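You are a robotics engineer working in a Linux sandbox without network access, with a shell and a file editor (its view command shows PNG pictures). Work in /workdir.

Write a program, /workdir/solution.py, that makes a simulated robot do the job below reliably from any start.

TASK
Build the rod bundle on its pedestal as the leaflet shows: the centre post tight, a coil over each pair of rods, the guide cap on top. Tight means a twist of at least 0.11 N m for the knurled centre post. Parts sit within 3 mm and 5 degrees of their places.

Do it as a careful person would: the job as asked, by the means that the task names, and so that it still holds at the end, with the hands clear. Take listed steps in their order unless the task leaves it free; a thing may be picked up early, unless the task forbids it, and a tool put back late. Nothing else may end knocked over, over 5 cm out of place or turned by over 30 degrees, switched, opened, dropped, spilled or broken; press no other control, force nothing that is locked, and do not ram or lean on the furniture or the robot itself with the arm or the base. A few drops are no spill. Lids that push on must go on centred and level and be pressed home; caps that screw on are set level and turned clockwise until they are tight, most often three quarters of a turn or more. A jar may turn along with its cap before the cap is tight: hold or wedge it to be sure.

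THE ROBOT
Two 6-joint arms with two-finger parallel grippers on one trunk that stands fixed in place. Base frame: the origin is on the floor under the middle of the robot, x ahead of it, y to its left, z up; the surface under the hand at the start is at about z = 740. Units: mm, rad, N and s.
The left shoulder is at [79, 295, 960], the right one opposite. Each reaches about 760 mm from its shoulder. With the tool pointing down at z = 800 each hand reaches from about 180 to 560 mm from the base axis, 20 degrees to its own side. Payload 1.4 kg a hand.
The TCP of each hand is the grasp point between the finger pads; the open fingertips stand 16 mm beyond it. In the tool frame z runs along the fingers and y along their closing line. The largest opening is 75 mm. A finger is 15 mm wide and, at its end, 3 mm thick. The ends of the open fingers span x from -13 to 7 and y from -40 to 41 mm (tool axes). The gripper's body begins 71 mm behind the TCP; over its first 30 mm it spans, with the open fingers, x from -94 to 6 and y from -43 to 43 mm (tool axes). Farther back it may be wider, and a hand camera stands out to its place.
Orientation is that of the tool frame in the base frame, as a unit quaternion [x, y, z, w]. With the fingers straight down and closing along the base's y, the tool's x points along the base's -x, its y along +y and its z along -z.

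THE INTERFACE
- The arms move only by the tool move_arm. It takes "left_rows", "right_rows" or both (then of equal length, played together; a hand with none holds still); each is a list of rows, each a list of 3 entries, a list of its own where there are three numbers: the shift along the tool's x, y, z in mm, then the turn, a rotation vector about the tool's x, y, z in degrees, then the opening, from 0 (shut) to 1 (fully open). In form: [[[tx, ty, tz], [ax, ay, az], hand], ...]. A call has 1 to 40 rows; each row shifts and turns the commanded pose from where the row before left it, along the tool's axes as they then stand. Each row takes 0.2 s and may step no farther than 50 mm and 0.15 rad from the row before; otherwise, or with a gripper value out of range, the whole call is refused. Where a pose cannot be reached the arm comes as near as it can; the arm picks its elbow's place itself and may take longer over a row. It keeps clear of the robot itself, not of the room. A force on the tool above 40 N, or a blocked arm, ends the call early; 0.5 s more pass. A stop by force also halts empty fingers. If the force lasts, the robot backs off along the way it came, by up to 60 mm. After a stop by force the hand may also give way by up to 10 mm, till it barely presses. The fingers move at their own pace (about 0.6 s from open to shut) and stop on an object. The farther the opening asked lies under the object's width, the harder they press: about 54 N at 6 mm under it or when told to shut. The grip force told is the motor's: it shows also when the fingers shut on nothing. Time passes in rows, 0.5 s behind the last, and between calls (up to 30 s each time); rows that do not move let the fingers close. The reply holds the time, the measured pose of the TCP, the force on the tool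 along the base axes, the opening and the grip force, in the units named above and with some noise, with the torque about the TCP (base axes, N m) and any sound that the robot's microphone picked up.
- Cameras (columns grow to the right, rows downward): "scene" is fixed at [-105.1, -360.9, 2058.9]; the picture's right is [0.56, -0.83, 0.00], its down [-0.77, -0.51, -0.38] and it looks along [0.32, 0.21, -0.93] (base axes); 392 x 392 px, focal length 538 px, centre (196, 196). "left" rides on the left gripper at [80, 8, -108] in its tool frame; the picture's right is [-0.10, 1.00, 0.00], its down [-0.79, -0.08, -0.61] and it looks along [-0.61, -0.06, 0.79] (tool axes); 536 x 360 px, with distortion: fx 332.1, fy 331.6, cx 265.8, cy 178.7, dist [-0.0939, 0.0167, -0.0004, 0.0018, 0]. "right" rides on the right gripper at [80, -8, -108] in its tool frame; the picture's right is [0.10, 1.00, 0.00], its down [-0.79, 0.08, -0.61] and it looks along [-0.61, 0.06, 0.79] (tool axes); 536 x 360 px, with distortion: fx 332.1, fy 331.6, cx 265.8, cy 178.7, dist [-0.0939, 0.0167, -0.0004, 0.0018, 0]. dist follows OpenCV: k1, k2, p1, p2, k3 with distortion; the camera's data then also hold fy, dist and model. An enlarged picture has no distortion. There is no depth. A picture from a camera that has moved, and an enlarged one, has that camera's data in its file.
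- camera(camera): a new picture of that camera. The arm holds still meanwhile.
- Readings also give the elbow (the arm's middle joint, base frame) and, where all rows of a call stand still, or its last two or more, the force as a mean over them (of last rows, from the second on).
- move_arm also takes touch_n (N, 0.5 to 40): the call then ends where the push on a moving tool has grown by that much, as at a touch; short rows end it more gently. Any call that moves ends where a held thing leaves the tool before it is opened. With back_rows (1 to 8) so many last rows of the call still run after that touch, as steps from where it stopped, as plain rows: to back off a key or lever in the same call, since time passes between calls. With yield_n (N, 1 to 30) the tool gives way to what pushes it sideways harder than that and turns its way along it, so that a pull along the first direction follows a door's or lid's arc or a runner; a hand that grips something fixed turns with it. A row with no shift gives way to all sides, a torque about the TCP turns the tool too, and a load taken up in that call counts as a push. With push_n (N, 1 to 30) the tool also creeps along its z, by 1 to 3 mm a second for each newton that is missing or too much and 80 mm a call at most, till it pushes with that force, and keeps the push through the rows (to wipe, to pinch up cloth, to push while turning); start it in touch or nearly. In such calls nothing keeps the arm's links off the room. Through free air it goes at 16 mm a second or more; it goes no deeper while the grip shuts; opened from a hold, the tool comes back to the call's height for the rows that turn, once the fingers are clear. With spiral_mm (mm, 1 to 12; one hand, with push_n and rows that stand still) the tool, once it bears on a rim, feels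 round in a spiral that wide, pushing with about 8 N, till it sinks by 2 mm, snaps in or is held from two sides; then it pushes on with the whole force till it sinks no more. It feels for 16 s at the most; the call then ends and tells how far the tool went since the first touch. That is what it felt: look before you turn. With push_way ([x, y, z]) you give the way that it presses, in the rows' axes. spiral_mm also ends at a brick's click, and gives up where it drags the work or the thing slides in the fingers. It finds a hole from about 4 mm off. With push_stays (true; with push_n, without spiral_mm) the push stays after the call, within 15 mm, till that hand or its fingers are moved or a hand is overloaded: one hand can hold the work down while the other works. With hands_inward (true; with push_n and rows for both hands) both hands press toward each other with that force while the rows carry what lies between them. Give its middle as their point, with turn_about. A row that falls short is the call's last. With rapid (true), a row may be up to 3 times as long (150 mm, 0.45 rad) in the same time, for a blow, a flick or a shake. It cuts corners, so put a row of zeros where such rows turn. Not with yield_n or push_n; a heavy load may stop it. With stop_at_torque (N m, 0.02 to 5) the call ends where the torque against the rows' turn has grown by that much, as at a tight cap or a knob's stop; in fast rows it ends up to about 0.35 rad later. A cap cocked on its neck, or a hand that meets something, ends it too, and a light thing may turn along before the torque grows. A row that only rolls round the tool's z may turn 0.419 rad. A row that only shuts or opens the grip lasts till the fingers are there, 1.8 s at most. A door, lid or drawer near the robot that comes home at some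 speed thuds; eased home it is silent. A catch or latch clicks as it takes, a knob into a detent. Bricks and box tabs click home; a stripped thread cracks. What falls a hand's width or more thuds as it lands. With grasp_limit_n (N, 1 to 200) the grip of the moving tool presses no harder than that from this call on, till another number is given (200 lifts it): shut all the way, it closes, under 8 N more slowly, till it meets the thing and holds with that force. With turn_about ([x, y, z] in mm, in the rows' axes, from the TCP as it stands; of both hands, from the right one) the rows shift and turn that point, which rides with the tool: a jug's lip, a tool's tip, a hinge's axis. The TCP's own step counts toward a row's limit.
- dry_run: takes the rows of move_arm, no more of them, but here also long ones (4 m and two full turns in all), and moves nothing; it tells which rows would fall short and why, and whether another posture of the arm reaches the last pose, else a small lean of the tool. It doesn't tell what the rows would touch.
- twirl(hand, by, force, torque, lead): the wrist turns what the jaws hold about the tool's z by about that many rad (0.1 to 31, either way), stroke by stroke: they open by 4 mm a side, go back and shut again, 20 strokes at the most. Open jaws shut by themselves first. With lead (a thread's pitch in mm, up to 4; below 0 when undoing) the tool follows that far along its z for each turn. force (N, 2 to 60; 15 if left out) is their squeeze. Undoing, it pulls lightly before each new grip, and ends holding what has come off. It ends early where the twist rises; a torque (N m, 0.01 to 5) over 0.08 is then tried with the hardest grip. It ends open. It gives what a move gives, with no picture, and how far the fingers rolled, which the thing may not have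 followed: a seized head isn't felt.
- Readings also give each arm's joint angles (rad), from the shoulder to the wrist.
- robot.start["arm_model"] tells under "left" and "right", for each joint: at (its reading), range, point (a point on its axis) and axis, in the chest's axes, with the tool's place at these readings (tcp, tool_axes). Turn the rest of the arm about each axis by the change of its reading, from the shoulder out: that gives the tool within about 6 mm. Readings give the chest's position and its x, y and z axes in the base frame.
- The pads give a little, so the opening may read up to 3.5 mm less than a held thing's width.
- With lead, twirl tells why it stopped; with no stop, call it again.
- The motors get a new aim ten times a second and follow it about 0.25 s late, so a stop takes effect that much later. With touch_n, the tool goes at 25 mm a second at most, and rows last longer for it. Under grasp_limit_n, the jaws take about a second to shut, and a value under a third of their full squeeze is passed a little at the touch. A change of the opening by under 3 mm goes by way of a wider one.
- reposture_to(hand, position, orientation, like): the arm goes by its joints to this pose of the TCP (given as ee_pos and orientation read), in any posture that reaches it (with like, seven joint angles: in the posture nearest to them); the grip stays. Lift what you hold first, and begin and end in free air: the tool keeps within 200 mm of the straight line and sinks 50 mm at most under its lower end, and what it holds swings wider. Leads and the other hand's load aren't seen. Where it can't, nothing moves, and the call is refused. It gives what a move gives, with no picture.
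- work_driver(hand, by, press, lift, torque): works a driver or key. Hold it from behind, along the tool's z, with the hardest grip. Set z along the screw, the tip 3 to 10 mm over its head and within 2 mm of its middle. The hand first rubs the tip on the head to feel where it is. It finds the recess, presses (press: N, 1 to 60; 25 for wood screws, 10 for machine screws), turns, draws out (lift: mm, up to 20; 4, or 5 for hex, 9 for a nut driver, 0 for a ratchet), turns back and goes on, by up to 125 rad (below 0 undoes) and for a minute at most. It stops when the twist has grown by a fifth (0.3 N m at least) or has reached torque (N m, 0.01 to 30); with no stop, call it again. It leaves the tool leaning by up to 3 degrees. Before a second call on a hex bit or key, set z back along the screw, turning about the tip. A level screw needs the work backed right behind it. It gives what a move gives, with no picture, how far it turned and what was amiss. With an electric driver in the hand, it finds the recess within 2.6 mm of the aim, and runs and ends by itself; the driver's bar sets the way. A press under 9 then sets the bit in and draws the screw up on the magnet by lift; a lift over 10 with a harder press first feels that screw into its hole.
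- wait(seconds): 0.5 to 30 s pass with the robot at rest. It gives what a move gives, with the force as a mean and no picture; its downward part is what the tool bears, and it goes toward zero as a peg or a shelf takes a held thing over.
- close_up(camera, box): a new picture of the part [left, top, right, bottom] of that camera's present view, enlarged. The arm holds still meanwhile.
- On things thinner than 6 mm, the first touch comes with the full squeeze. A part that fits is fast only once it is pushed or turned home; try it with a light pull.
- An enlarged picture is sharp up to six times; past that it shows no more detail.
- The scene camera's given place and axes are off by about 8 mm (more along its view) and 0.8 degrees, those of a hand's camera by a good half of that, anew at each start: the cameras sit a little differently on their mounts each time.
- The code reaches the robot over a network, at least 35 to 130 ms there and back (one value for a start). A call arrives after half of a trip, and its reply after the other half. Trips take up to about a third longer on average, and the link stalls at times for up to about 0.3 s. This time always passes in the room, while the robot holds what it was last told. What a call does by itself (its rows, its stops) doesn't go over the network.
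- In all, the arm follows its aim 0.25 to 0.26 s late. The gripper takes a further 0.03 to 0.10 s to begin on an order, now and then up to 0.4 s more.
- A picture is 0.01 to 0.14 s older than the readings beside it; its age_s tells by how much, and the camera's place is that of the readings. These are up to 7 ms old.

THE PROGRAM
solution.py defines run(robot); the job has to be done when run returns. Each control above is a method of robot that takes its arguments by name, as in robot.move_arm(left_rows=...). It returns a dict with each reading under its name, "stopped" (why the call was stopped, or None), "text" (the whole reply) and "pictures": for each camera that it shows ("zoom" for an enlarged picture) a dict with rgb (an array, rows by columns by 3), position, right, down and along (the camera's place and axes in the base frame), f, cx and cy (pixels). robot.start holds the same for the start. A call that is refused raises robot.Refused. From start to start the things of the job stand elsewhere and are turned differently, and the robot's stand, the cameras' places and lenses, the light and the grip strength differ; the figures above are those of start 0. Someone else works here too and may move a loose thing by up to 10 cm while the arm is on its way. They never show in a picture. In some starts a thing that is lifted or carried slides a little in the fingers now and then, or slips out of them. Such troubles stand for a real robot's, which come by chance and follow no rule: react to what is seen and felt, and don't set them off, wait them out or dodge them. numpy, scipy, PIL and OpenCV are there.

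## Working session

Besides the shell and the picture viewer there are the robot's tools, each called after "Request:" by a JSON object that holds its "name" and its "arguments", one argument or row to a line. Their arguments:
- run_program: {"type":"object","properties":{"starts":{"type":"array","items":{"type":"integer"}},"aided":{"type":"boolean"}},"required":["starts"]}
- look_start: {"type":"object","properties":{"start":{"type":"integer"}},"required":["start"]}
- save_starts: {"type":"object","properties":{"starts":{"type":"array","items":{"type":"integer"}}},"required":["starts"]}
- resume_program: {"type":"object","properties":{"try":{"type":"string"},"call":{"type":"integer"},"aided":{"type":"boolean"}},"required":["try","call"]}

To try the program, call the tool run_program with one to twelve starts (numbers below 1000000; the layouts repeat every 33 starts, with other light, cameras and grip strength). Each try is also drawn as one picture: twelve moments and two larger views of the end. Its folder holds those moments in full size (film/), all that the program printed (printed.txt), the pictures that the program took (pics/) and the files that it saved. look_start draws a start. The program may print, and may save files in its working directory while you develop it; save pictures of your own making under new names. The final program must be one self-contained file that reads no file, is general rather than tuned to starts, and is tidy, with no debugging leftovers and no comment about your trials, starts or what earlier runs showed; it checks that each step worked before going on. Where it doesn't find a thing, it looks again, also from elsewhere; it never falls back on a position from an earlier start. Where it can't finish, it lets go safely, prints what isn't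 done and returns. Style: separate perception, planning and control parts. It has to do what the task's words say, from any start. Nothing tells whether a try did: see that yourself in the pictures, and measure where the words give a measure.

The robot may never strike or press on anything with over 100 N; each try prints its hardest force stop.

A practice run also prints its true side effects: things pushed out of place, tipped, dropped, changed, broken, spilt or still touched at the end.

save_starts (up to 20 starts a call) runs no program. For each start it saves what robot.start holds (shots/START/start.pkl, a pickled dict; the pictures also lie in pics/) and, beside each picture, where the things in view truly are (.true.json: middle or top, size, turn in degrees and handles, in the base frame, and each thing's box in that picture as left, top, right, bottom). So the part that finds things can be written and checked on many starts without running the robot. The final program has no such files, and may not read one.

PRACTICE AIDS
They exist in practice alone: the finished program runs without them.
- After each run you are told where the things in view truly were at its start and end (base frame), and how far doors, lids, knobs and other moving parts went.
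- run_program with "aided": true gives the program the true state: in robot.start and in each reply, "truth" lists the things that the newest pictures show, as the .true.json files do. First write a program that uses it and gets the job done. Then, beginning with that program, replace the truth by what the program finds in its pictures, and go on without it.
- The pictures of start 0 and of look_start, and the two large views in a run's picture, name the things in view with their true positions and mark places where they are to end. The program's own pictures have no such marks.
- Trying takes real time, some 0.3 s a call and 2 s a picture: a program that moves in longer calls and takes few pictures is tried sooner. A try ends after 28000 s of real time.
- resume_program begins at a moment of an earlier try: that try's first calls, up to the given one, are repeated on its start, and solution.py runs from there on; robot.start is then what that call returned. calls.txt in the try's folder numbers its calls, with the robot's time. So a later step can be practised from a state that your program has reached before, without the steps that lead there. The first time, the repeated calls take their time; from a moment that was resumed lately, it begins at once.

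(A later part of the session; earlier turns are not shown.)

```bash
cd /workdir && cat src/h_job.py
```

```text
# =====================================================================================
# The job
# =====================================================================================
class Unfinished(Exception):
    """A step failed for good."""


class Job:
    TIGHT = 0.25  # N m; well over the twist asked, as the reading includes the wrist's friction
    PECKS = 9
    PARK = {"left": -0.25, "right": -0.5}  # swing of each arm at rest
    TRIES = 7
    # Swing, yaw and pitch in degrees, radius and height of the poses from which a hand surveys its side.
    SURVEY = ((0, 50, 10, 300, 290), (30, 25, 20, 340, 260), (30, -75, 10, 260, 260), (0, -100, 0, 340, 260),
              (0, -50, 10, 260, 260))

    def __init__(self, robot):
        self.arms = [Arm(robot, "left"), Arm(robot, "right")]
        self.scene = Scene()
        self.pedestal = None
        self.seats = {}  # the seats of each kind of part
        self.ways = []  # the ways of looking that were tried for the present step
        self.sweeps = {arm: 0 for arm in self.arms}

    def park(self, arm):
        goal = arm.raised(self.PARK[arm.side])
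        if abs(arm.joints - goal).max() > 0.1:
            arm.travel(self.scene, goal)

    def nearest(self, point):
        """The arms, the nearest to a point first."""
        return sorted(self.arms, key=lambda arm: distance(arm.kinematics.base, point))

    def take_over(self, arm):
        """Clears the way for one arm."""
        for other in self.arms:
            if other is not arm:
                self.park(other)

    # ---- getting to know the table
    def survey_poses(self, arm):
        """Joint angles high over one side of the table, a little different each time."""
        aside = (0, 14, -14, 28)[self.sweeps[arm] % 4]
        self.sweeps[arm] += 1
        q = np.array([arm.raised((swing + aside) * DEG, yaw * DEG, pitch * DEG, radius, height)
                      for swing, yaw, pitch, radius, height in self.SURVEY])
        return q[hand_clearance(self.scene, arm, q, Gripper.FULL) > 15]

    def sweep(self, arm):
        """Wide pictures from high up, each with its joint angles."""
        self.take_over(arm)
        shots = []
        for joints in self.survey_poses(arm):
            arm.travel(self.scene, joints, Gripper.FULL)
            shots.append((arm.look(), arm.joints))
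        return shots

    def find_fingers(self, arm, shots):
        """Corrects the place of the camera on the hand by where it sees the fingers."""
        steady = copy(shots[0][0])
        steady.image = np.mean([view.image for view, _ in shots], axis=0)
        steady.camera, steady.hidden = arm.mount, 0 * steady.hidden
        fingers = find_fingertips(steady, arm.width)
        note("fingers", fingers.score, fingers.pose[:3, 3])
        if fingers.score < 0.5:
            raise Setback(f"the {arm.side} camera doesn't show its fingers")
        arm.mount = inverse(fingers.pose) @ arm.mount

    def sight_pedestal(self, arm, view, joints, place, floors):
        seen = recognise(view, arm.palette.masks(view)["cream"], PEDESTAL, place, PEDESTAL.postures, floors, 2)
        if seen is None or seen.score < 0.7 or len(visible_edges(view, PEDESTAL, seen.pose)) < 110:
            return []
        return [Sighting(arm.kinematics, joints, replace(seen, pose=arm.mount @ inverse(view.camera) @ seen.pose))]

    def wide_views(self, shots):
        views = [(arm, arm.reseat(view, joints)) for arm in shots for view, joints in shots[arm]]
        return [(view, arm.palette.masks(view)) for arm, view in views]

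    def take_stock(self, shots):
        """Lists the things that the wide pictures of both arms show."""
        views = self.wide_views(shots)
        self.scene.bounds, self.scene.spots = table_bounds(views), bare_spots(views)
        self.scene.things = [self.pedestal, find_leaflet(views)]
        for shape in (COLLAR, POST, CAP, COIL):
            update_stock(self.scene, views, shape)
        rack = spot_rack(self.scene, views)
        if merit(rack) < 15:
            raise Setback("the rack isn't seen")
        self.scene.things += [rack, *racked_rods(rack)]

    def prepare(self):
        shots, sightings = {}, []
        for arm in self.arms:
            arm.set_opening(Gripper.FULL)
            shots[arm] = self.sweep(arm)
            arm.palette = Palette([view for view, _ in shots[arm]])
            self.find_fingers(arm, shots[arm])
            for view, joints in shots[arm]:
                view = arm.reseat(view, joints)
                for place in blob_places(view, arm.palette.masks(view)["cream"], PEDESTAL):
                    sightings += self.sight_pedestal(arm, view, joints, place, TABLE_Z + np.arange(-45, 46, 15))
        if not sightings:
            raise Setback("the pedestal isn't seen")
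        self.pedestal = calibrate(sightings)
        self.take_stock(shots)
        for arm in self.arms[::-1]:
            self.take_over(arm)
            centre = self.pedestal.pose[:3, 3]
            options, _ = viewpoints(self.scene, arm, centre, (230, 280, 330), gap=38)
            for q in spread_out(options, 7):
                arm.travel(self.scene, q)
                view = arm.look(centre, 230)
                sightings += self.sight_pedestal(arm, view, arm.joints, centre, TABLE_Z + np.arange(-15, 16, 15))
            self.pedestal = calibrate(sightings)
            note("calibrated", arm.side, len(sightings), self.pedestal)
            if sum(sighting.kinematics is arm.kinematics for sighting in sightings) < 4 or self.pedestal.score < 0.4:
                raise Setback(f"the {arm.side} camera's views of the pedestal don't agree")
        self.take_stock(shots)

    def search(self, shape):
        """Looks over the table, the likeliest places first, until all parts of a kind are known."""
        for _ in range(3 if self.scene.loose(shape) else 9):
            arm, joints, clear = plan_search(self.scene, self.arms)
            self.take_over(arm)
            arm.travel(self.scene, joints, Gripper.FULL)
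            view = arm.look()
            note("search", view)
            self.scene.chances *= 1 - 0.7 * clear
            if shape is ROD:
                update_rods(self.scene, view, arm.palette.masks(view))
            else:
                update_stock(self.scene, [(view, arm.palette.masks(view))], shape, upset=True)
            if self.scene.missing(shape) <= 0:
                return

    # ---- close looks
    def among(self, view, target=None):
        """A view with all that may hide a thing in it."""
        loads = [arm.load for arm in self.arms if arm.held is not None and arm.held is not target]
        return view.among([thing for thing in self.scene.things + loads if thing is not target])

    def see(self, view, thing, mm=1.5, degrees=1.0):
        """A known thing as a view shows it."""
        seen = refit(self.among(view, thing), thing, mm, degrees)
        note("see", self.among(view, thing), seen, (replace(thing),), untwist(inverse(thing.pose) @ seen.pose))
        return seen

    def aligned(self, view, *others):
        """A view with its camera put right by the pedestal, the collar and others, as far as it shows them."""
        view = copy(view)
        for base in [*self.scene.bases, *others]:
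            seen = self.see(view, base, 1.5, 0.4)
            if seen.score > 0.6 and seen.found > 35:
                view.camera, view.exact = base.pose @ inverse(seen.pose) @ view.camera, True
        return view

    def look_aside(self, arm, thing, point, unlike, mm, *view_options):
        """A picture of a point of a thing, from a side that is new for this step."""
        self.take_over(arm)
        joints = side_view(self.scene, arm, thing, point, [*unlike, *self.ways], *view_options)
        arm.travel(self.scene, joints, Gripper.FULL)
        view = arm.look(point, mm)
        self.ways.append(point - view.eye)
        return view

    def close_look(self, arm, part, unlike=()):
        """A view of a part, with what stands in front of it hidden, and its masks."""
        view = self.scene.unhidden(self.look_aside(arm, part, part.middle, unlike, 60 + 1.3 * part.shape.size), part)
        return view, arm.palette.masks(view)

    def inspect_rack(self, arm, rack, unlike):
        view = self.look_aside(arm, rack, rack.middle + 45 * UP, unlike, 350, 0.5, (230, 280))
        masks = arm.palette.masks(view)
        seen = find_rack(self.scene, view, masks, rack.middle, self.scene.places_taken(rack))
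        note("rack", view, seen, (replace(rack),))
        if seen.score < 0.72 or seen.found < 40:
            raise Setback("the rack isn't seen clearly")
        self.scene.move_rack(rack, seen)
        for rod in self.scene.rods_in(rack):
            if nose_absent(view, masks, rod):
                self.scene.forget(rod)

    def inspect_stray(self, arm, rod, unlike):
        """How a rod lies that isn't in the rack, from two sides."""
        views = [self.close_look(arm, rod, unlike) for _ in range(2)]
        known = [other for other in self.scene.things if other.shape is ROD and other is not rod]
        fits = [trace_rod(self.scene, pair, pixel) for pair in (views, views[::-1])
                for pixel in stray_noses(self.scene, *pair[0], known)[:2]]
        seen = max(fits or [Thing(ROD, rod.pose)], key=lambda fit: merit(fit) - distance(fit.middle, rod.middle) / 5)
        note("stray1", views[0][0], seen, (views, replace(rod)))
        note("stray2", views[1][0], seen)
        return seen

    def inspect_part(self, arm, part, unlike):
        """How a part lies; if one look leaves that open, from two sides."""
        shape = part.shape
        view, masks = first = self.close_look(arm, part, unlike)
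        seen = refit_nearby(view, part, 1.5, 1.5)
        note("inspect", view, seen, (replace(part),))
        for postures in (shape.postures, shape.upsets):
            if seen.score < 0.88 and len(postures):
                floors = self.scene.floors(shape, part.middle)
                other = recognise(view, masks[shape.colour], shape, part.middle, postures, floors)
                seen = max(seen, other or seen, key=merit)
                note("inspect", view, seen)
        if seen.score < 0.85 and masks[shape.colour].any():
            part.pose = seen.pose if seen.score > 0.5 else part.pose
            views = [first, self.close_look(arm, part)]
            fits = [fit_in_all([view for view, _ in views], seen)]
            if fits[0].score < 0.85:
                fits.append(recognise_anyhow(views, shape, seen.middle) or fits[0])
            seen = max(fits, key=merit)
            note("inspect1", views[0][0], seen)
            note("inspect2", views[1][0], seen)
        return seen

    def inspect(self, arm, part, unlike):
        """Finds out from close by how a part lies.  For a rod in the rack, the rack tells that."""
        holder = self.scene.holder(part)
        if holder is not part:
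            return self.inspect_rack(arm, holder, unlike)
        seen = (self.inspect_stray if part.shape is ROD else self.inspect_part)(arm, part, unlike)
        if seen.score < 0.5:
            self.scene.forget(part)
            raise Setback(f"the {part.shape.name} isn't where it was")
        part.pose, part.cov, part.score, part.inspected = seen.pose, seen.cov, seen.score, True

    def check_hold(self, arm, view):
        """Measures how the part sits in the hand."""
        if not arm.holds:
            raise Setback(f"the {arm.held.shape.name} slipped out of the fingers")
        note("before", remember(arm.held))
        arm.held = fit_held(self.among(view, arm.held), arm.palette.masks(view), arm.tool, arm.held)
        note("held", self.among(view, arm.held), arm.load, (arm.tool, remember()), untwist(shift(-PAD) @ arm.held.pose @ inverse(remember().pose) @ shift(PAD)))

    def confirm(self, arm, view, seat):
        """Brings the pose of a part up to date, if a hand's view shows it in its seat."""
        part, view = seat.part, self.among(view, seat.part)
        seen = refit(self.scene.singled_out(view, part), part, 0.2, 0.2)
        note("confirm", view, seen, untwist(inverse(seat.pose) @ seen.pose), float(np.sqrt(seen.cov[5, 5]) / DEG), view.exact, float(colour_share(view, arm.palette.masks(view), seen)))
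        in_place = (seen.tilt < 4 * DEG and abs(seat.height(seen)) < 2.5
                    and distance(seen.pose[:3, 3], seat.pose[:3, 3]) < 5)
        plain = seen.score > 0.7 and seen.found > 15 and colour_share(view, arm.palette.masks(view), seen) > 0.22
        if in_place and plain and (view.exact or not part.shape.limits):
            part.pose, part.cov, part.score = seen.pose, seen.cov, seen.score

    def review(self, seats, arm=None):
        """Looks from several sides until it is known how each part sits; gives the seats where none is seen."""
        ways = []
        while len(ways) < 4 + len(seats) and not all(seat.measured for seat in seats):
            parts = [seat.part for seat in seats if not seat.measured]
            point = (np.mean([part.middle for part in parts], axis=0) + seats[0].base.middle) / 2
            arms = sorted(self.nearest(point), key=lambda other: other is not arm)
            arm, joints = plan_look(self.scene, arms, parts, point, ways)
            self.take_over(arm)
            arm.travel(self.scene, joints)
            view = self.aligned(arm.look(point, 190))
            ways.append(point - view.eye)
            for seat in seats:
                self.confirm(arm, view, seat)
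        return [seat for seat in seats if not seat.part.score]

    # ---- taking a part
    def choose(self, seat):
        """The loose part that is best taken for a seat, seen from close by, and the way to take it."""
        shape, scene = seat.shape, self.scene
        if scene.missing(shape) > 0:
            self.search(shape)
        while True:
            if not scene.loose(shape):
                raise Setback(f"no {shape.name} is to be seen")
            parts = sorted(scene.loose(shape), key=lambda part: scene.holder(part) is not part)
            grasp, part = plan_fetch(scene, self.arms, parts, seat)
            if part.inspected:
                break
            eyes = [(rise(LIFT) @ part.pose @ grasp.frame @ grasp.arm.mount)[:3, 3]] if grasp.arm else []
            self.inspect(grasp.arm or self.nearest(part.middle)[0], part, [part.middle - eye for eye in eyes])
        if grasp.arm is None and scene.holder(part) is part:
            self.push(plan_freeing(scene, self.arms, part), part)
            scene.lose(part)
        if grasp.arm is None:
            raise Setback(f"the {shape.name} can't be taken as it lies")
        return grasp, part

    def push(self, push, part):
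        """Pushes or pulls a part, aiming by a look from just above."""
        arm = push.arm
        if arm is None:
            raise Setback(f"the {part.shape.name} is out of the fingers' reach")
        self.take_over(arm)
        note("push", arm.side, push.cost, push.way, push.length, push.touch[:3, 2], push.touch[:3, 0])
< truncated lines 294-355 >
...k_hold(arm, view)
        base = seat.base and self.see(view, seat.base, 1.5, 0.5)
        seen = replace(seat, base=base) if base and base.score > 0.5 and base.found > 25 else seat
        leans = []
        for rod in seat.rods:
            upright = seen.pose @ inverse(seat.pose) @ shift(rod.pose[:3, 3])
            fit = fit_edges(self.among(view, rod), Thing(ROD, upright, spread(upright, 0.7, (1.5, 1.5, 0.1))))
            note("tip", self.among(view, rod), fit, fit.top - apply(upright, UP * ROD.LENGTH))
            if fit.score > 0.5 and fit.found > 12:
                leans.append(fit.top - apply(upright, UP * ROD.LENGTH))
        return view, seen, np.mean(leans or [np.zeros(3)], axis=0) * (1, 1, 0)

    def rod_foot(self, arm, view, mouth):
        """Where a rod that was pressed down stands, and whether that is plainly beside the hole."""
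        foot, end = arm.load.pose[:3, 3], foot_on(view, arm.load.pose, mouth[2])
        note("foot", None if end is None else end - mouth, foot - mouth)
        if end is None:
            return None, False
        beside = distance(end, mouth) > (4.5 if foot[2] < mouth[2] - 7 else 2.3)
        if beside and 10 < distance(end, foot) < 30:
            swung = apply(inverse(arm.tool), end + 4 * unit(foot - end))
            arm.held = replace(arm.held, pose=with_foot_at(arm.held.pose, swung))
            note("grounded", view, arm.load, end - foot)
        away = unit((mouth - view.eye) * (1, 1, 0))
        if distance(end, mouth) < 4.5 and -2.3 < (end - mouth) @ away < 0.5:
            # A rod just beyond the hole can't be told from the hole, and seems to end at its near rim.
            end = end + (3 - (end - mouth) @ away) * away
        return end, beside

    def enter(self, arm, seat):
        """Pecks with the held part until it sinks into its seat; a look at each miss corrects the aim.

        Gives the seat as it was last seen and the pose of the tool for it, or nothing."""
        before, is_rod = arm.load, seat.shape is ROD
        view, seen, aside = self.line_up(arm, seat)
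        aim = shift(aside) @ rise(seat.entry) @ seen.pose @ inverse(arm.held.pose)
        lowest = aim[2, 3] - 10
        arm.anchor()
        for peck in range(self.PECKS):
            swung = angle_between(arm.load.pose[:3, 2], before.pose[:3, 2])
            if distance(arm.load.middle, before.middle) > 5 or swung > 4 * DEG:
                break
            arm.peck(aim)
            note("peck", arm.load.pose[:3, 3] - (rise(seat.entry) @ seen.pose)[:3, 3], arm.force)
            before = arm.load
            if is_rod or seen.depth(arm.load) < 2.5:
                view, seen, aside = self.line_up(arm, seat)
            in_air = seen.depth(arm.load) < -2.5 and arm.tool[2, 3] < aim[2, 3] - 3
            end, beside = self.rod_foot(arm, view, seen.mouth) if is_rod and not in_air else (None, False)
            if not beside and (-2 if is_rod else 2.5) < seen.depth(arm.load) < seat.inside:
                arm.straight(rise(-10.0) @ aim)
                note("more", arm.load.pose[:3, 3] - (rise(seat.entry) @ seen.pose)[:3, 3], arm.force)
                before = arm.load
                if is_rod or seen.depth(arm.load) < seat.inside:
                    view, seen, aside = self.line_up(arm, seat)
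            foot = apply(arm.load.pose, seat.shape.foot)
            miss = ((foot if end is None else end) - seen.mouth - aside) * (1, 1, 0)
            centred = seat.shape is POST and np.linalg.norm(miss) < 1.3
            if not beside and np.linalg.norm(miss) < 7 and seen.depth(arm.load) > seat.inside - 1.5 * centred:
                return seen, shift(-aside / 2) @ rise(-seat.entry) @ aim
            if in_air:
                aim = rise(max(-4.0, lowest - aim[2, 3])) @ aim
            stray = 0.7 * np.sqrt(max(peck - 1, 0)) * turn("z", 2.4 * peck)[:3, 0]
            yaw = untwist(inverse(arm.load.pose) @ seen.pose)[5]
            note("miss", miss, yaw / DEG, beside, in_air)
            aim = shift(stray - miss) @ turned_about(aim, turn("z", yaw), foot)
        return None, None

    def sink(self, arm, seat, goal, drop):
        """Lowers a part that has entered its seat, down to where it is let go; tells whether it got there."""
        arm.bearing = seat.shape.weight if drop else arm.bearing
        start = max(seat.entry - 8, drop)
        for level in np.linspace(start, drop, int(np.ceil((start - drop) / 35)) + 1)[1:]:
            arm.straight(rise(level) @ goal, 7.0)
            note("sink", arm.load.pose[:3, 3] - seat.pose[:3, 3], level, arm.force)
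            if seat.height(arm.load) > level + min(0.4 * (seat.entry - level), 9):
                return False
        if seat.shape is CAP:
            arm.bearing = CAP.weight
            arm.settle(rise(2.0) @ goal, 0.9, PAD, 3)
            arm.straight(rise(-2.5) @ arm.kinematics.tool(arm.wanted))
            note("centred", arm.load.pose[:3, 3] - seat.pose[:3, 3], arm.force)
        return True

    def place(self, arm, seat):
        """Puts the held part into a seat and lets it go."""
        for _ in range(3):
            held, drop, cost = plan_seating(self.scene, arm, seat)
            if not np.isfinite(cost):
                raise Setback(f"the {seat.shape.name} can't be fitted as it is held")
            arm.held = held
            note("place", seat.shape.name, seat.pose[:3, 3], drop, cost)
            arm.travel(self.scene, arm.kinematics.joints(rise(seat.entry + HOVER) @ seat.pose @ inverse(held.pose)))
            seen, goal = self.enter(arm, seat)
            if seen and self.sink(arm, seen, goal, drop):
                break
            arm.bearing = seat.shape.weight
            arm.straight(rise(max(seat.entry + HOVER - seat.height(arm.load), 0.0)) @ arm.kinematics.tool(arm.wanted))
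        else:
            raise Setback(f"the {seat.shape.name} doesn't go in")
        arm.relax()
        arm.held = None
        arm.set_opening(arm.width + 1 + RELEASE)
        arm.anchor()
        self.presume(seat)
        arm.straight(rise(seat.clear_height(drop) - drop) @ arm.tool)

    def presume(self, seat):
        """Counts a part as being in a seat."""
        seat.part = Thing(seat.shape, seat.pose, spread(seat.pose, 1.0, 1.0), inspected=True,
                          fitted=seat in self.seats[seat.shape])
        self.scene.things.append(seat.part)

    def lay_down(self, arm, onward=()):
        """Puts the held part on the table in whatever way it sits in the fingers."""
        goal = plan_laying_down(self.scene, arm, onward)
        arm.travel(self.scene, arm.kinematics.joints(rise(LIFT) @ goal))
        arm.anchor()
        arm.straight(goal, 6.0)
        self.scene.things.append(Thing(arm.held.shape, arm.load.pose, spread(arm.load.pose, 3, 3)))
        arm.held, arm.bearing = None, 0.0
        arm.set_opening(arm.width + 1 + RELEASE)
        arm.straight(rise(LIFT) @ goal)

    def deliver(self, seat):
        """Brings a part to a seat, if need be by way of a resting place; gives the arm that put it there."""
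        for _ in range(4):
            if not any(arm.held for arm in self.arms):
                self.take(*self.choose(seat))
            arm = next(arm for arm in self.arms if arm.held)
            hold = [Grasp(0.0, arm, inverse(arm.held.pose), arm.width, arm.width)]
            onward = that_seat(self.scene, all_grasps(self.arms, seat.shape), seat)
            way, goal = plan_delivery(self.scene, hold, onward, seat)
            if way.arm is None:
                self.lay_down(arm, onward)
                continue
            self.place(arm, goal)
            if goal is seat:
                return arm
        raise Setback(f"the {seat.shape.name} can't be brought to its place")

    def verify(self, seat, arm=None):
        """Makes sure that a part sits in its seat, first from where the arm that has worked on it stands."""
        seat.doubt()
        if arm and not seat.shape.limits:
            self.confirm(arm, self.aligned(arm.look(seat.part.middle, 190)), seat)
        if self.review([seat], arm):
            self.scene.lose(seat.part)
            seat.part = None
            raise Setback(f"the {seat.shape.name} isn't in its place")

    def correct(self, seat):
        """Pushes a part that has come to rest askew or off the middle, until it sits well."""
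        extra = 0.0
        for _ in range(4 if seat.shape.limits else 0):
            push, before = plan_correction(self.scene, self.arms, seat, extra), seat.part.pieces()[0]
            if push is None or push.arm is None:
                return
            self.push(push, seat.part)
            self.verify(seat, push.arm)
            extra = extra + 1.2 if distance(seat.part.pieces()[0], before).max() < 1 else 0.0

    def fit(self, seat):
        self.verify(seat, None if seat.part else self.deliver(seat))
        self.correct(seat)

    # ---- tightening the post
    def tighten(self, arm, post):
        """Turns the post by small steps with the hardest grip; tells whether the twist rose to TIGHT."""
        arm.set_opening(0, grasp_limit_n=200)
        arm.relax()
        twists = [0.0]
        while len(twists) < 14 and np.mean(twists[-2:]) < self.TIGHT:
            turned = turned_about(arm.kinematics.tool(arm.wanted), turn("z", -3 * DEG), post.middle)
            arm.follow([arm.kinematics.joints(turned)], rest=2, may_stop=True)
            twists.append(arm.moment[2])
        note("tighten", np.array(twists) * 100)
        arm.relax()
        arm.set_opening(POST.LOOSE)
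        return np.mean(twists[-2:]) >= self.TIGHT

    def screw_down(self, seat):
        """Turns the post, stroke by stroke, until it is tight; gives the arm that did it."""
        post = seat.part
        arm, tools = plan_stroke(self.scene, self.arms, post)
        note("stroke", arm.side, len(tools))
        self.take_over(arm)
        arm.travel(self.scene, arm.kinematics.joints(rise(LIFT) @ tools[0]), POST.LOOSE)
        arm.anchor()
        arm.straight(tools[0])
        start, turns, tight, stroke = seat.place[2, 3], 0.0, False, tools
        while turns < 7 and not tight:
            arm.settle(stroke[0], 2.0, PAD, 2)
            arm.set_opening(0, grasp_limit_n=20)
            if abs(arm.width + 1 - POST.grips[0].width) > 3:
                arm.set_opening(POST.LOOSE)
                raise Setback("the fingers missed the post")
            reply = arm.follow(arm.kinematics.joints(rise(-3.0) @ stroke[2::2]), rest=2, rapid=True,
                               stop_at_torque=0.08, may_stop=True)
            reached = int(np.argmin(angle_between(tools[:, :3, 1], arm.tool[:3, 1])))
            turns += max(reached, 10) * STROKE_STEP / 360
            note("turn", turns, reply["stopped"] is not None, arm.width, arm.moment * 100)
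            seat.place = rise(max(start - turns * POST.LEAD, COLLAR.HUB))
            post.pose, stroke = seat.pose, rise(seat.place[2, 3] - start) @ tools
            arm.relax()
            arm.set_opening(POST.LOOSE)
            arm.anchor()
            arm.follow(arm.kinematics.joints(stroke[:reached + 1:2][::-1]), rapid=True)
            if reply["stopped"] or start - turns * POST.LEAD < COLLAR.HUB - 0.4:
                arm.settle(stroke[0], 1.5, PAD, 2)
                tight = self.tighten(arm, post)
        arm.anchor()
        arm.straight(rise(LIFT) @ arm.tool)
        if not tight:
            raise Setback("the post doesn't get tight")
        seat.place = rise(COLLAR.HUB)
        post.pose = seat.pose
        return arm

    def screw_on(self, seat):
        if seat.part is None:
            seat.place = rise(COLLAR.HUB + POST.THREAD)
        self.fit(seat)
        arm = self.screw_down(seat)
        self.verify(seat, arm)
        self.seats[COLLAR][0].doubt()
        self.review(self.seats[COLLAR], arm)

    # ---- setbacks
    def recover(self, seat):
        """Finds out whether the hands still hold what they took.  What slipped over its seat may be in it."""
        for arm in self.arms:
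            arm.anchor()
            if arm.held is not None:
                arm.follow([], rest=2)
                if not arm.holds:
                    self.scene.lose(arm.load)
                    if seat and distance(arm.load.middle[:2], seat.pose[:2, 3]) < 20:
                        self.presume(seat)
                    arm.held, arm.bearing = None, 0.0

    def persist(self, step, *seats):
        """Does a step, for a seat if one is given, and tries it anew after a setback."""
        self.ways, reason = [], None
        for arm in self.arms:
            arm.shunned = []
        for _ in range(self.TRIES):
            try:
                if reason:
                    self.recover(*seats or [None])
                return step(*seats)
            except (Setback, np.linalg.LinAlgError) as setback:
                reason = str(setback)
                print(f"Setback: {reason}")
                for arm in self.arms:
                    arm.shunned.append(arm.goal)
        raise Unfinished(reason)

    def leave(self):
        """Sets down what a hand still holds, and takes both hands away."""
        for arm in self.arms:
            if arm.holds:
                self.lay_down(arm)
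        for arm in sorted(self.arms, key=lambda arm: abs(arm.tool[1, 3])):
            self.park(arm)

    # ---- the leaflet's steps
    def mount(self, shape):
        self.seats[shape] = plan_seats(self.scene, self.arms, shape)
        for seat in self.seats[shape]:
            self.persist(self.screw_on if shape is POST else self.fit, seat)

    def look_over(self):
        """Checks that the parts with a loose fit still sit well, now that all are on."""
        seats = self.seats[COIL] + self.seats[CAP]
        for seat in seats:
            seat.doubt()
        if self.review(seats):
            raise Unfinished("a part isn't seen in its place")
        for seat in seats:
            self.correct(seat)
            note("final", seat.shape.name, seat.offset, seat.skew / DEG)
        if any(np.linalg.norm(seat.offset) > 3 or abs(seat.skew) > 5 * DEG for seat in seats):
            raise Unfinished("a part doesn't sit well")


def run(robot):
    job = Job(robot)
    steps = [("finding the parts", job.persist, job.prepare)]
    steps += [(f"fitting the {shape.name}" + "s" * (shape.count > 1), job.mount, shape)
              for shape in (COLLAR, POST, ROD, COIL, CAP)]
    steps += [("the last check", job.persist, job.look_over)]
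    try:
        while steps:
            _, step, argument = steps[0]
            step(argument)
            steps.pop(0)
        print("The rod bundle is built.")
    except Exception as failure:
        print(f"Stopped: {failure}.  Not done: {', '.join(name for name, *_ in steps)}.")
    try:
        job.persist(job.leave)
    except Unfinished as failure:
        print(f"The hands could not be taken away: {failure}.")
```

```bash
cd /workdir && sed -n 290,358p src/h_job.py && cat src/g_control.py
```

```text
        if arm is None:
            raise Setback(f"the {part.shape.name} is out of the fingers' reach")
        self.take_over(arm)
        note("push", arm.side, push.cost, push.way, push.length, push.touch[:3, 2], push.touch[:3, 0])
        arm.travel(self.scene, arm.kinematics.joints(rise(LIFT) @ push.pose(-RUN_UP)), push.opening)
        arm.anchor()
        arm.straight(rise(20.0) @ push.pose(-RUN_UP), rest=2)
        view = arm.look(part.middle, 150)
        drift = view.camera @ inverse(self.aligned(view, part).camera)
        push = replace(push, touch=shift(apply(drift, part.middle) - part.middle) @ push.touch)
        arm.straight(push.pose(-RUN_UP), 6.0)
        arm.settle(push.pose(-RUN_UP), 1.0, TIP, 2)
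        arm.straight(push.pose(push.length), max(2.0, push.length / 8))
        arm.settle(push.pose(push.length), 1.2, TIP, 1)
        note("pushed", apply(arm.tool, TIP) - apply(push.pose(push.length), TIP), arm.force)
        if push.opening:
            arm.straight(rise(-4.0) @ arm.kinematics.tool(arm.wanted))
            arm.set_opening(0, grasp_limit_n=200)
            note("pull", arm.width)
            arm.relax()
            arm.straight(rise(1.5) @ push.pose(push.length - DRAW), 6.0)
            arm.set_opening(push.opening)
        else:
            arm.anchor()
            arm.straight(push.pose(push.length - RUN_UP - 2), 4.0)
        arm.straight(rise(LIFT) @ arm.tool)

    def take(self, grasp, part):
        arm, shape = grasp.arm, part.shape
        self.take_over(arm)
        note("grasp", grasp, part)
        arm.travel(self.scene, plan_hover(grasp, part), grasp.opening)
        view = self.among(arm.look(part.middle, 30 + shape.size), part)
        seen = refit_nearby(view, part, 1.5, 1.0)
        note("above", view, seen, (replace(part),), untwist(inverse(part.pose) @ seen.pose))
        if seen.score < (0.5 if self.scene.letdowns(part) else 0.72):
            self.scene.distrust(part)
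            raise Setback(f"the {shape.name} isn't seen where it was")
        part.pose, part.cov, part.inspected = seen.pose, seen.cov, False
        goal = part.pose @ grasp.frame
        arm.anchor()
        arm.straight(rise(arm.tool[2, 3] - goal[2, 3] - 5) @ goal)
        arm.straight(rise(20.0) @ goal)
        arm.straight(goal, 6.0)
        arm.settle(goal, 2.0, PAD, 3)
        if distance(apply(arm.tool, PAD), apply(goal, PAD)) > 4:
            arm.settle(goal, 3.0, PAD, 3)
        if shape is ROD and part.tilt > 80 * DEG:
            arm.straight(rise(-5.0) @ arm.kinematics.tool(arm.wanted))
        arm.set_opening(0, grasp_limit_n=200)
        note("closed", arm.width, untwist(inverse(goal) @ arm.tool))
        if abs(arm.width + 1 - grasp.width) > 3:
            arm.set_opening(grasp.opening)
            raise Setback(f"the fingers missed the {shape.name}")
        self.scene.things.remove(part)
        arm.held, arm.gripped = pinched(shape, inverse(arm.tool) @ part.pose, grasp.frame), arm.width
        arm.relax()
        arm.bearing = shape.weight
        arm.straight(rise(LIFT) @ arm.tool)

    # ---- fitting a part
    def line_up(self, arm, seat):
        """Looks at the held part and its seat.  Gives the view, the seat as seen, and how far its mouth lies aside."""
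        points = np.vstack([*arm.load.pieces(), circle(40, seat.mouth, 12), circle(40, seat.mouth - 30 * UP, 12)])
        view = arm.look((points.min(0) + points.max(0)) / 2, 0.75 * distance(points.min(0), points.max(0)))
        self.check_hold(arm, view)
        base = seat.base and self.see(view, seat.base, 1.5, 0.5)
        seen = replace(seat, base=base) if base and base.score > 0.5 and base.found > 25 else seat
        leans = []


# =====================================================================================
# Control
# =====================================================================================
class Stopped(Setback):
    """The robot ended a move early."""


class Arm:
    """One arm with its hand and camera.  Poses are the true ones, as far as the calibration knows them."""

    FRICTION = np.array([0.15, 0.45, 0.2, 0.25, 0.2, 0.15]) * DEG  # how far each motor trails its command
    BACKLASH = np.array([0.15, 0.03, 0.0, 0.02, 0.06, 0.07]) * DEG  # how far each link trails its motor
    STIFFNESS = np.array([80, 80, 80, 10, 10, 10]) * 1000.0         # N mm per rad

    def __init__(self, robot, side):
        self.robot, self.side = robot, side
        self.kinematics = Kinematics(side)
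        self.motors, self.slack, self.lead, self.brace = None, np.zeros(6), np.zeros(6), np.zeros(6)
        self.read(robot.start)
        self.wanted = self.goal = self.joints
        self.shunned = []  # postures in which the present step has had a setback
        self.first_view = View(robot.start["pictures"][side], None)
        self.given_mount = inverse(self.kinematics.ideal_tool(self.motors)) @ camera_pose(robot.start["pictures"][side])
        self.mount = self.given_mount
        self.gripper = Gripper(self.mount[:3, 3])
        self.opening = self.width
        self.palette = self.held = None
        self.gripped = 0.0  # the opening at which the held thing was taken
        self.bearing = 0.0  # the weight that hangs in the hand

    # ---- readings
    def read(self, reply):
        angles = np.delete(reply[self.side + "_joint angles"], 2)
        self.read_motors(pose(self.kinematics.ideal_tool(angles)[:3, :3], reply[self.side + "_ee_pos"]))
        self.width = reply[self.side + "_grip_width"]
        self.moment = np.array(reply[self.side + "_moment"])

    def read_motors(self, reading):
        motors = self.kinematics.ideal_joints(reading)
        if self.motors is not None:
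            self.slack = np.clip(self.slack + self.motors - motors, -self.BACKLASH, self.BACKLASH)
        self.motors = motors

    @property
    def joints(self):
        return self.motors + self.slack

    @property
    def tool(self):
        return self.kinematics.tool(self.joints)

    @property
    def load(self):
        """The held thing in the world's frame."""
        return replace(self.held, pose=self.tool @ self.held.pose)

    @property
    def holds(self):
        """Whether the fingers still have what they took."""
        return self.held is not None and self.width > 0.6 * self.gripped

    def reluctance(self, q):
        """The cost of going back to where things went wrong."""
        return sum(6 * np.exp(-(distance(q, old) / 0.35) ** 2) for old in self.shunned)

    def raised(self, swing, yaw=0.0, pitch=15 * DEG, radius=260.0, height=290.0):
        """Joint angles for the hand high over the table; swing and yaw count toward the other arm."""
        kinematics = self.kinematics
        place = kinematics.base * (1, 1, 0) + (radius, 0, TABLE_Z + height)
        q = kinematics.ideal_joints(shift(place) @ hand_down(kinematics.sign * yaw, pitch))
        return q + np.eye(6)[0] * swing

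    # ---- pictures
    def look(self, point=None, mm=None):
        """A picture of the whole view, or of so many mm around a point, with the hand masked out."""
        focal, size = self.first_view.focal, np.array(self.first_view.hidden.shape[::-1])
        box = np.r_[0, 0, size]
        if point is not None:
            local = apply(inverse(self.tool @ self.mount), point)
            flat = local[:2] / max(local[2], 1)
            centre = flat * (1 - 0.08 * min(flat @ flat, 1)) * focal + self.first_view.centre
            half = np.clip(mm * focal / max(local[2], 1) / size[1], 1 / 6, 1) * size / 2
            centre = np.clip(centre, half, size - half)
            box = np.r_[centre - half, centre + half]
        picture = self.robot.close_up(camera=self.side, box=[int(round(b)) for b in box])["pictures"]["zoom"]
        self.read_motors(camera_pose(picture) @ inverse(self.given_mount))
        return self.reseat(View(picture, None), self.joints)

    def reseat(self, view, joints):
        """A view of this hand's camera, placed by the present calibration."""
        view, tool = copy(view), self.kinematics.tool(joints)
        view.camera, view.hidden = tool @ self.mount, 0 * view.hidden
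        return view.without([apply(tool, piece) for piece in self.gripper.pieces(self.width)])

    # ---- moves
    def anchor(self):
        """Takes up what the arm is off its aim, so that the next move is reckoned from where it is."""
        self.wanted = self.joints

    def send(self, rows, may_stop=False, **options):
        for first in range(0, len(rows), 40):
            try:
                reply = self.robot.move_arm(**{self.side + "_rows": rows[first:first + 40]}, **options)
            except self.robot.Refused as refusal:
                raise Setback(f"a move was refused: {refusal}")
            self.read(reply)
            if reply["stopped"] or "short by" in reply["text"]:
                self.wanted, self.lead = self.joints, np.zeros(6)
                if may_stop:
                    return reply
                raise Stopped(reply["stopped"] or "a pose was out of reach")
        return reply

    def sag(self, q):
        """How far the soft joints give under the weight in the hand."""
        if not self.bearing:
            return np.zeros(6)
        heights = apply(self.kinematics.ideal_tool(q + 1e-4 * np.eye(7, 6)), [self.held.middle])[:, 0, 2]
        return self.bearing * (heights[:6] - heights[6]) / 1e-4 / self.STIFFNESS

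    def rows(self, path, rest=0, pace=1):
        """Rows for a path of joint angles.  Each joint is led by what friction, backlash and load hold it back."""
        commands = [self.wanted + self.lead + self.brace]
        for q in path:
            most = self.FRICTION + self.BACKLASH
            self.lead = np.clip(self.lead + 2 * (q - self.wanted), -most, most)
            self.wanted, self.brace = q, self.sag(q)
            command = q + self.lead + self.brace
            commands.extend(joint_line(self.kinematics, commands[-1], command, 48 * pace, 0.145 * pace))
        tools = self.kinematics.ideal_tool(np.array(commands + commands[-1:] * rest))
        return [[move[:3].tolist(), (move[3:] / DEG).tolist(), float(np.clip(self.opening / Gripper.FULL, 0, 1))]
                for move in untwist(inverse(tools[:-1]) @ tools[1:])]

    def follow(self, path, rest=0, **options):
        return self.send(self.rows(path, rest, 3 if options.get("rapid") else 1), **options)

    def travel(self, scene, goal, opening=None):
        """Goes to joint angles by a free route.  The fingers may take another opening once they have room."""
        self.goal = goal
        self.anchor()
        height = height_to_clear(scene, self, self.width if opening is None else opening)
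        if height:
            self.straight(rise(height) @ self.tool)
            self.anchor()
        self.opening = self.opening if opening is None else opening
        path = [self.wanted]
        for leg in plan_route(scene, self, goal):
            for q in leg[::-1][::2][::-1]:
                path.extend(joint_line(self.kinematics, path[-1], q, 44 if self.held is None else 36, 0.14))
            path.append(path[-1])
        try:
            self.follow(paced(scene, self, path))
            note("arrived", len(path) - 1, len(paced(scene, self, path)), self.tool[:3, 3] - self.kinematics.tool(goal)[:3, 3])
        except Stopped:
            reached = int(np.argmin(distance(path, self.joints)))
            self.follow(path[max(reached - 4, 0):max(reached, 1)][::-1], may_stop=True)
            raise

    def straight(self, goal, step=10.0, **options):
        """Moves the tool in a straight line from where it was last sent."""
        return self.follow(tool_line(self.kinematics, self.kinematics.tool(self.wanted), goal, step), **options)

    def settle(self, goal, tolerance=1.0, point=(0, 0, 0), tries=4):
        """Corrects until a point of the tool's frame is so near its place at the goal."""
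        for _ in range(tries):
            if distance(apply(self.tool, point), apply(goal, point)) < tolerance:
                return
            self.anchor()
            self.straight(goal, 4.0)

    def peck(self, aim):
        """Brings the held thing down from a little above a pose of the tool, and presses it down lightly."""
        depth, force = self.held.shape.peck
        start, above = self.kinematics.tool(self.wanted), rise(12.0) @ aim
        corners = [start, above, rise(-depth) @ aim]
        if start[2, 3] < above[2, 3] - 3:
            corners.insert(1, rise(above[2, 3] - start[2, 3]) @ start)
        self.bearing = self.held.shape.weight
        rows = self.rows(np.vstack([tool_line(self.kinematics, a, b, 4.1 if b is corners[-1] else 8.1)
                                    for a, b in zip(corners, corners[1:])]))
        self.bearing -= force
        self.send(rows + self.rows([self.wanted]))

    def relax(self):
        """Stops pressing on, or bearing, what the hand touches."""
        self.bearing = 0.0
        self.follow([self.joints])

    def set_opening(self, opening, **options):
        self.opening = float(opening)
        self.follow([], rest=1, **options)
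```

```bash
cd /workdir && cat src/c_robot.py && cat dev/sub.py
```

```text
# =====================================================================================
# Model of the robot
# =====================================================================================
class Kinematics:
    """One arm: the ideal linkage that the readings follow, and the true one as calibrated."""

    SHOULDER, UPPER_ARM, FOREARM, WRIST, TCP = 20.0, 264.0, (-60.0, 0.0, 245.0), 74.0, (44.0, 0.0, 166.3)
    LOW = np.array([-2.58, -1.53, 0.36, -1.53, 0.04, -2.05])
    HIGH = np.array([3.01, 2.05, 3.05, 1.53, 3.10, 2.05])
    MASSES = ((1, 1.2, (0, 0, 132)), (2, 0.9, (-50, 0, 120)), (3, 0.45, (0, 0, 50)),
              (4, 0.35, (0, 0, 20)), (5, 0.7, (10, 0, 70)))
    # Expected size of the errors: joint offsets, sag per N m, place of the base, place of the tool.
    ERROR_SIZE = np.r_[[2.5 * DEG] * 6, np.array([0.01, 0.15, 0.2, 0.6, 0.6, 0.6]) * DEG,
                       12, 4, 5, np.array([0.4, 1.2, 0.1]) * DEG, [1.5] * 3, [0.5 * DEG] * 3]

    def __init__(self, side):
        self.sign = 1.0 if side == "right" else -1.0
        self.base = np.array([60.0, -300.0 * self.sign, 960.0])
        self.errors = np.zeros(24)

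    def links(self, q):
        """Frames of the six links and of the tool."""
        q = np.moveaxis(q, -1, 0)
        frames = [shift(self.base) @ turn("z", self.sign * q[0])]
        for offset, joint in (((self.SHOULDER, 0, 0), turn("y", q[1])),
                              ((0, 0, self.UPPER_ARM), turn("y", q[2])),
                              (self.FOREARM, turn("y", q[3])),
                              ((0, 0, self.WRIST), turn("x", self.sign * (q[4] - np.pi / 2))),
                              ((0, 0, 0), turn("z", self.sign * q[5])),
                              (self.TCP, np.eye(4))):
            frames.append(frames[-1] @ shift(offset) @ joint)
        return frames

    def ideal_tool(self, q):
        return self.links(q)[-1]

    def ideal_joints(self, T):
        """Joint angles for a pose of the ideal linkage; out of reach, the elbow comes out straight."""
        wrist = T[..., :3, 3] - T[..., :3, :3] @ self.TCP - self.base
        swing = np.arctan2(wrist[..., 1], wrist[..., 0])
        R = turn("z", -swing) @ T
        pitch = (np.arctan2(R[..., 0, 2], R[..., 2, 2]) + 1) % (2 * np.pi) - 1
        lean = -np.arcsin(np.clip(R[..., 1, 2], -1, 1))
        roll = np.arctan2(R[..., 1, 0], R[..., 1, 1])
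        x = np.hypot(wrist[..., 0], wrist[..., 1]) - self.SHOULDER - self.WRIST * np.sin(pitch)
        z = wrist[..., 2] - self.WRIST * np.cos(pitch)
        a, b = self.UPPER_ARM, np.linalg.norm(self.FOREARM)
        bend = np.arccos(np.clip((x * x + z * z - a * a - b * b) / (2 * a * b), -1, 1))
        shoulder = np.arctan2(x, z) - np.arctan2(b * np.sin(bend), a + b * np.cos(bend))
        elbow = bend + np.arctan2(-self.FOREARM[0], self.FOREARM[2])
        return np.stack([self.sign * swing, shoulder, elbow, pitch - shoulder - elbow,
                         np.pi / 2 + self.sign * lean, self.sign * roll], -1)

    def gravity_torque(self, q):
        frames, torque = self.links(q), np.zeros(np.shape(q))
        for link, mass, centre in self.MASSES:
            place = frames[link][..., :3, :] @ np.r_[centre, 1]
            for joint, axis, sign in ((1, 1, 1), (2, 1, 1), (3, 1, 1), (4, 0, self.sign), (5, 2, self.sign)):
                if joint <= link:
                    moment = np.cross(place - frames[joint][..., :3, 3], -9.81e-3 * mass * UP)
                    torque[..., joint] += sign * (moment * frames[joint][..., :3, axis]).sum(-1)
        return torque

    def _ends(self):
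        return turned_about(np.eye(4), twist(self.errors[12:18]), self.base), twist(self.errors[18:])

    def tool(self, q, torque=None):
        """Where the tool truly is at these readings."""
        torque = self.gravity_torque(q) if torque is None else torque
        base, tool = self._ends()
        return base @ self.ideal_tool(q + self.errors[:6] + self.errors[6:12] * torque) @ tool

    def joints(self, T):
        """The readings at which the tool truly is at T."""
        base, tool = self._ends()
        q = self.ideal_joints(inverse(base) @ T @ inverse(tool)) - self.errors[:6]
        return q - self.errors[6:12] * self.gravity_torque(q)

    def margin(self, q):
        """How far the joints are from their limits and the elbow from being straight."""
        stretched = q[..., 2] + self.errors[2] - self.LOW[2]
        return np.minimum(np.minimum(q - self.LOW, self.HIGH - q).min(-1), stretched)


class Gripper:
    """The hand in the tool's frame: convex pieces for what it hides, spheres for what it may touch."""

    FULL = 75.0
    # Cuts through a finger: z, least x, greatest x, thickness.
    CUTS = np.array([(16, -3.7, 7, 2.85), (0, -17.8, 7.5, 5.35), (-12, -34, 7.5, 7.4), (-22, -51, 7.5, 11.5),
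                     (-35, -94, 7.5, 16.5), (-58, -94, 7.5, 22)])

    def __init__(self, camera_place):
        finger = []
        for z in np.r_[16:-23:-3.8, -29:-59:-7]:
            low, high, thick = (np.interp(-z, -self.CUTS[:, 0], self.CUTS[:, k]) for k in (1, 2, 3))
            radius = min(thick / 2, 5.5)
            along = np.linspace(low + radius, high - radius, int((high - low) / max(3.5, 1.5 * radius)) + 1)
            finger += [(x, y, z, radius) for x in along for y in {radius, thick - radius}]
        self.finger = np.array(finger)
        body = [(x, y, z, 14) for x in np.linspace(-82, -5, 6) for y in np.linspace(-36, 36, 6) for z in (-72, -88)]
        body += [(-44, 0, z, 33) for z in (-105, -130, -155)]
        body += [(*(camera_place + (4, 0, -6)), 23)]
        body += [(*p, 12) for p in np.linspace(camera_place + (0, 0, -12), (-10, 0, -110), 7)]
        self.body = np.array(body)

    def spheres(self, opening):
        finger = self.finger + (0, opening / 2, 0, 0)
        return np.vstack([finger, finger * (1, -1, 1, 1), self.body])

    def pieces(self, opening):
        pieces = [np.array([(x, y, z) for x in (-95, 8) for y in (-50, 50) for z in (-56, -95)])]
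        for side in (1, -1):
            for cuts in zip(self.CUTS, self.CUTS[1:]):
                pieces.append(np.array([(x, side * (opening / 2 + y), z) for z, low, high, thick in cuts
                                        for x in (low, high) for y in (0, thick)]))
        return pieces


def arm_spheres(kinematics, q):
    """Spheres around the forearm and the wrist, for each row of joint angles."""
    frames = kinematics.links(q)
    along = [(2, (-60, 0, z), 40) for z in (0, 60, 120, 180, 245)] + [(3, (0, 0, 35), 42), (4, (0, 0, 0), 42)]
    centres = np.stack([frames[link][..., :3, :] @ np.r_[p, 1] for link, p, _ in along], -2)
    radii = np.broadcast_to([[r] for *_, r in along], centres.shape[:-1] + (1,))
    return np.concatenate([centres, radii], -1)
def sub(p,*pairs):
    s=open(p).read()
    for a,b in pairs:
        assert s.count(a)==1,(p,a,s.count(a))
        s=s.replace(a,b)
    open(p,'w').write(s)
def between(p,a,b,new):
    s=open(p).read(); i=s.index(a); j=s.index(b,i) if b else len(s)
    open(p,'w').write(s[:i]+new+s[j:])
```

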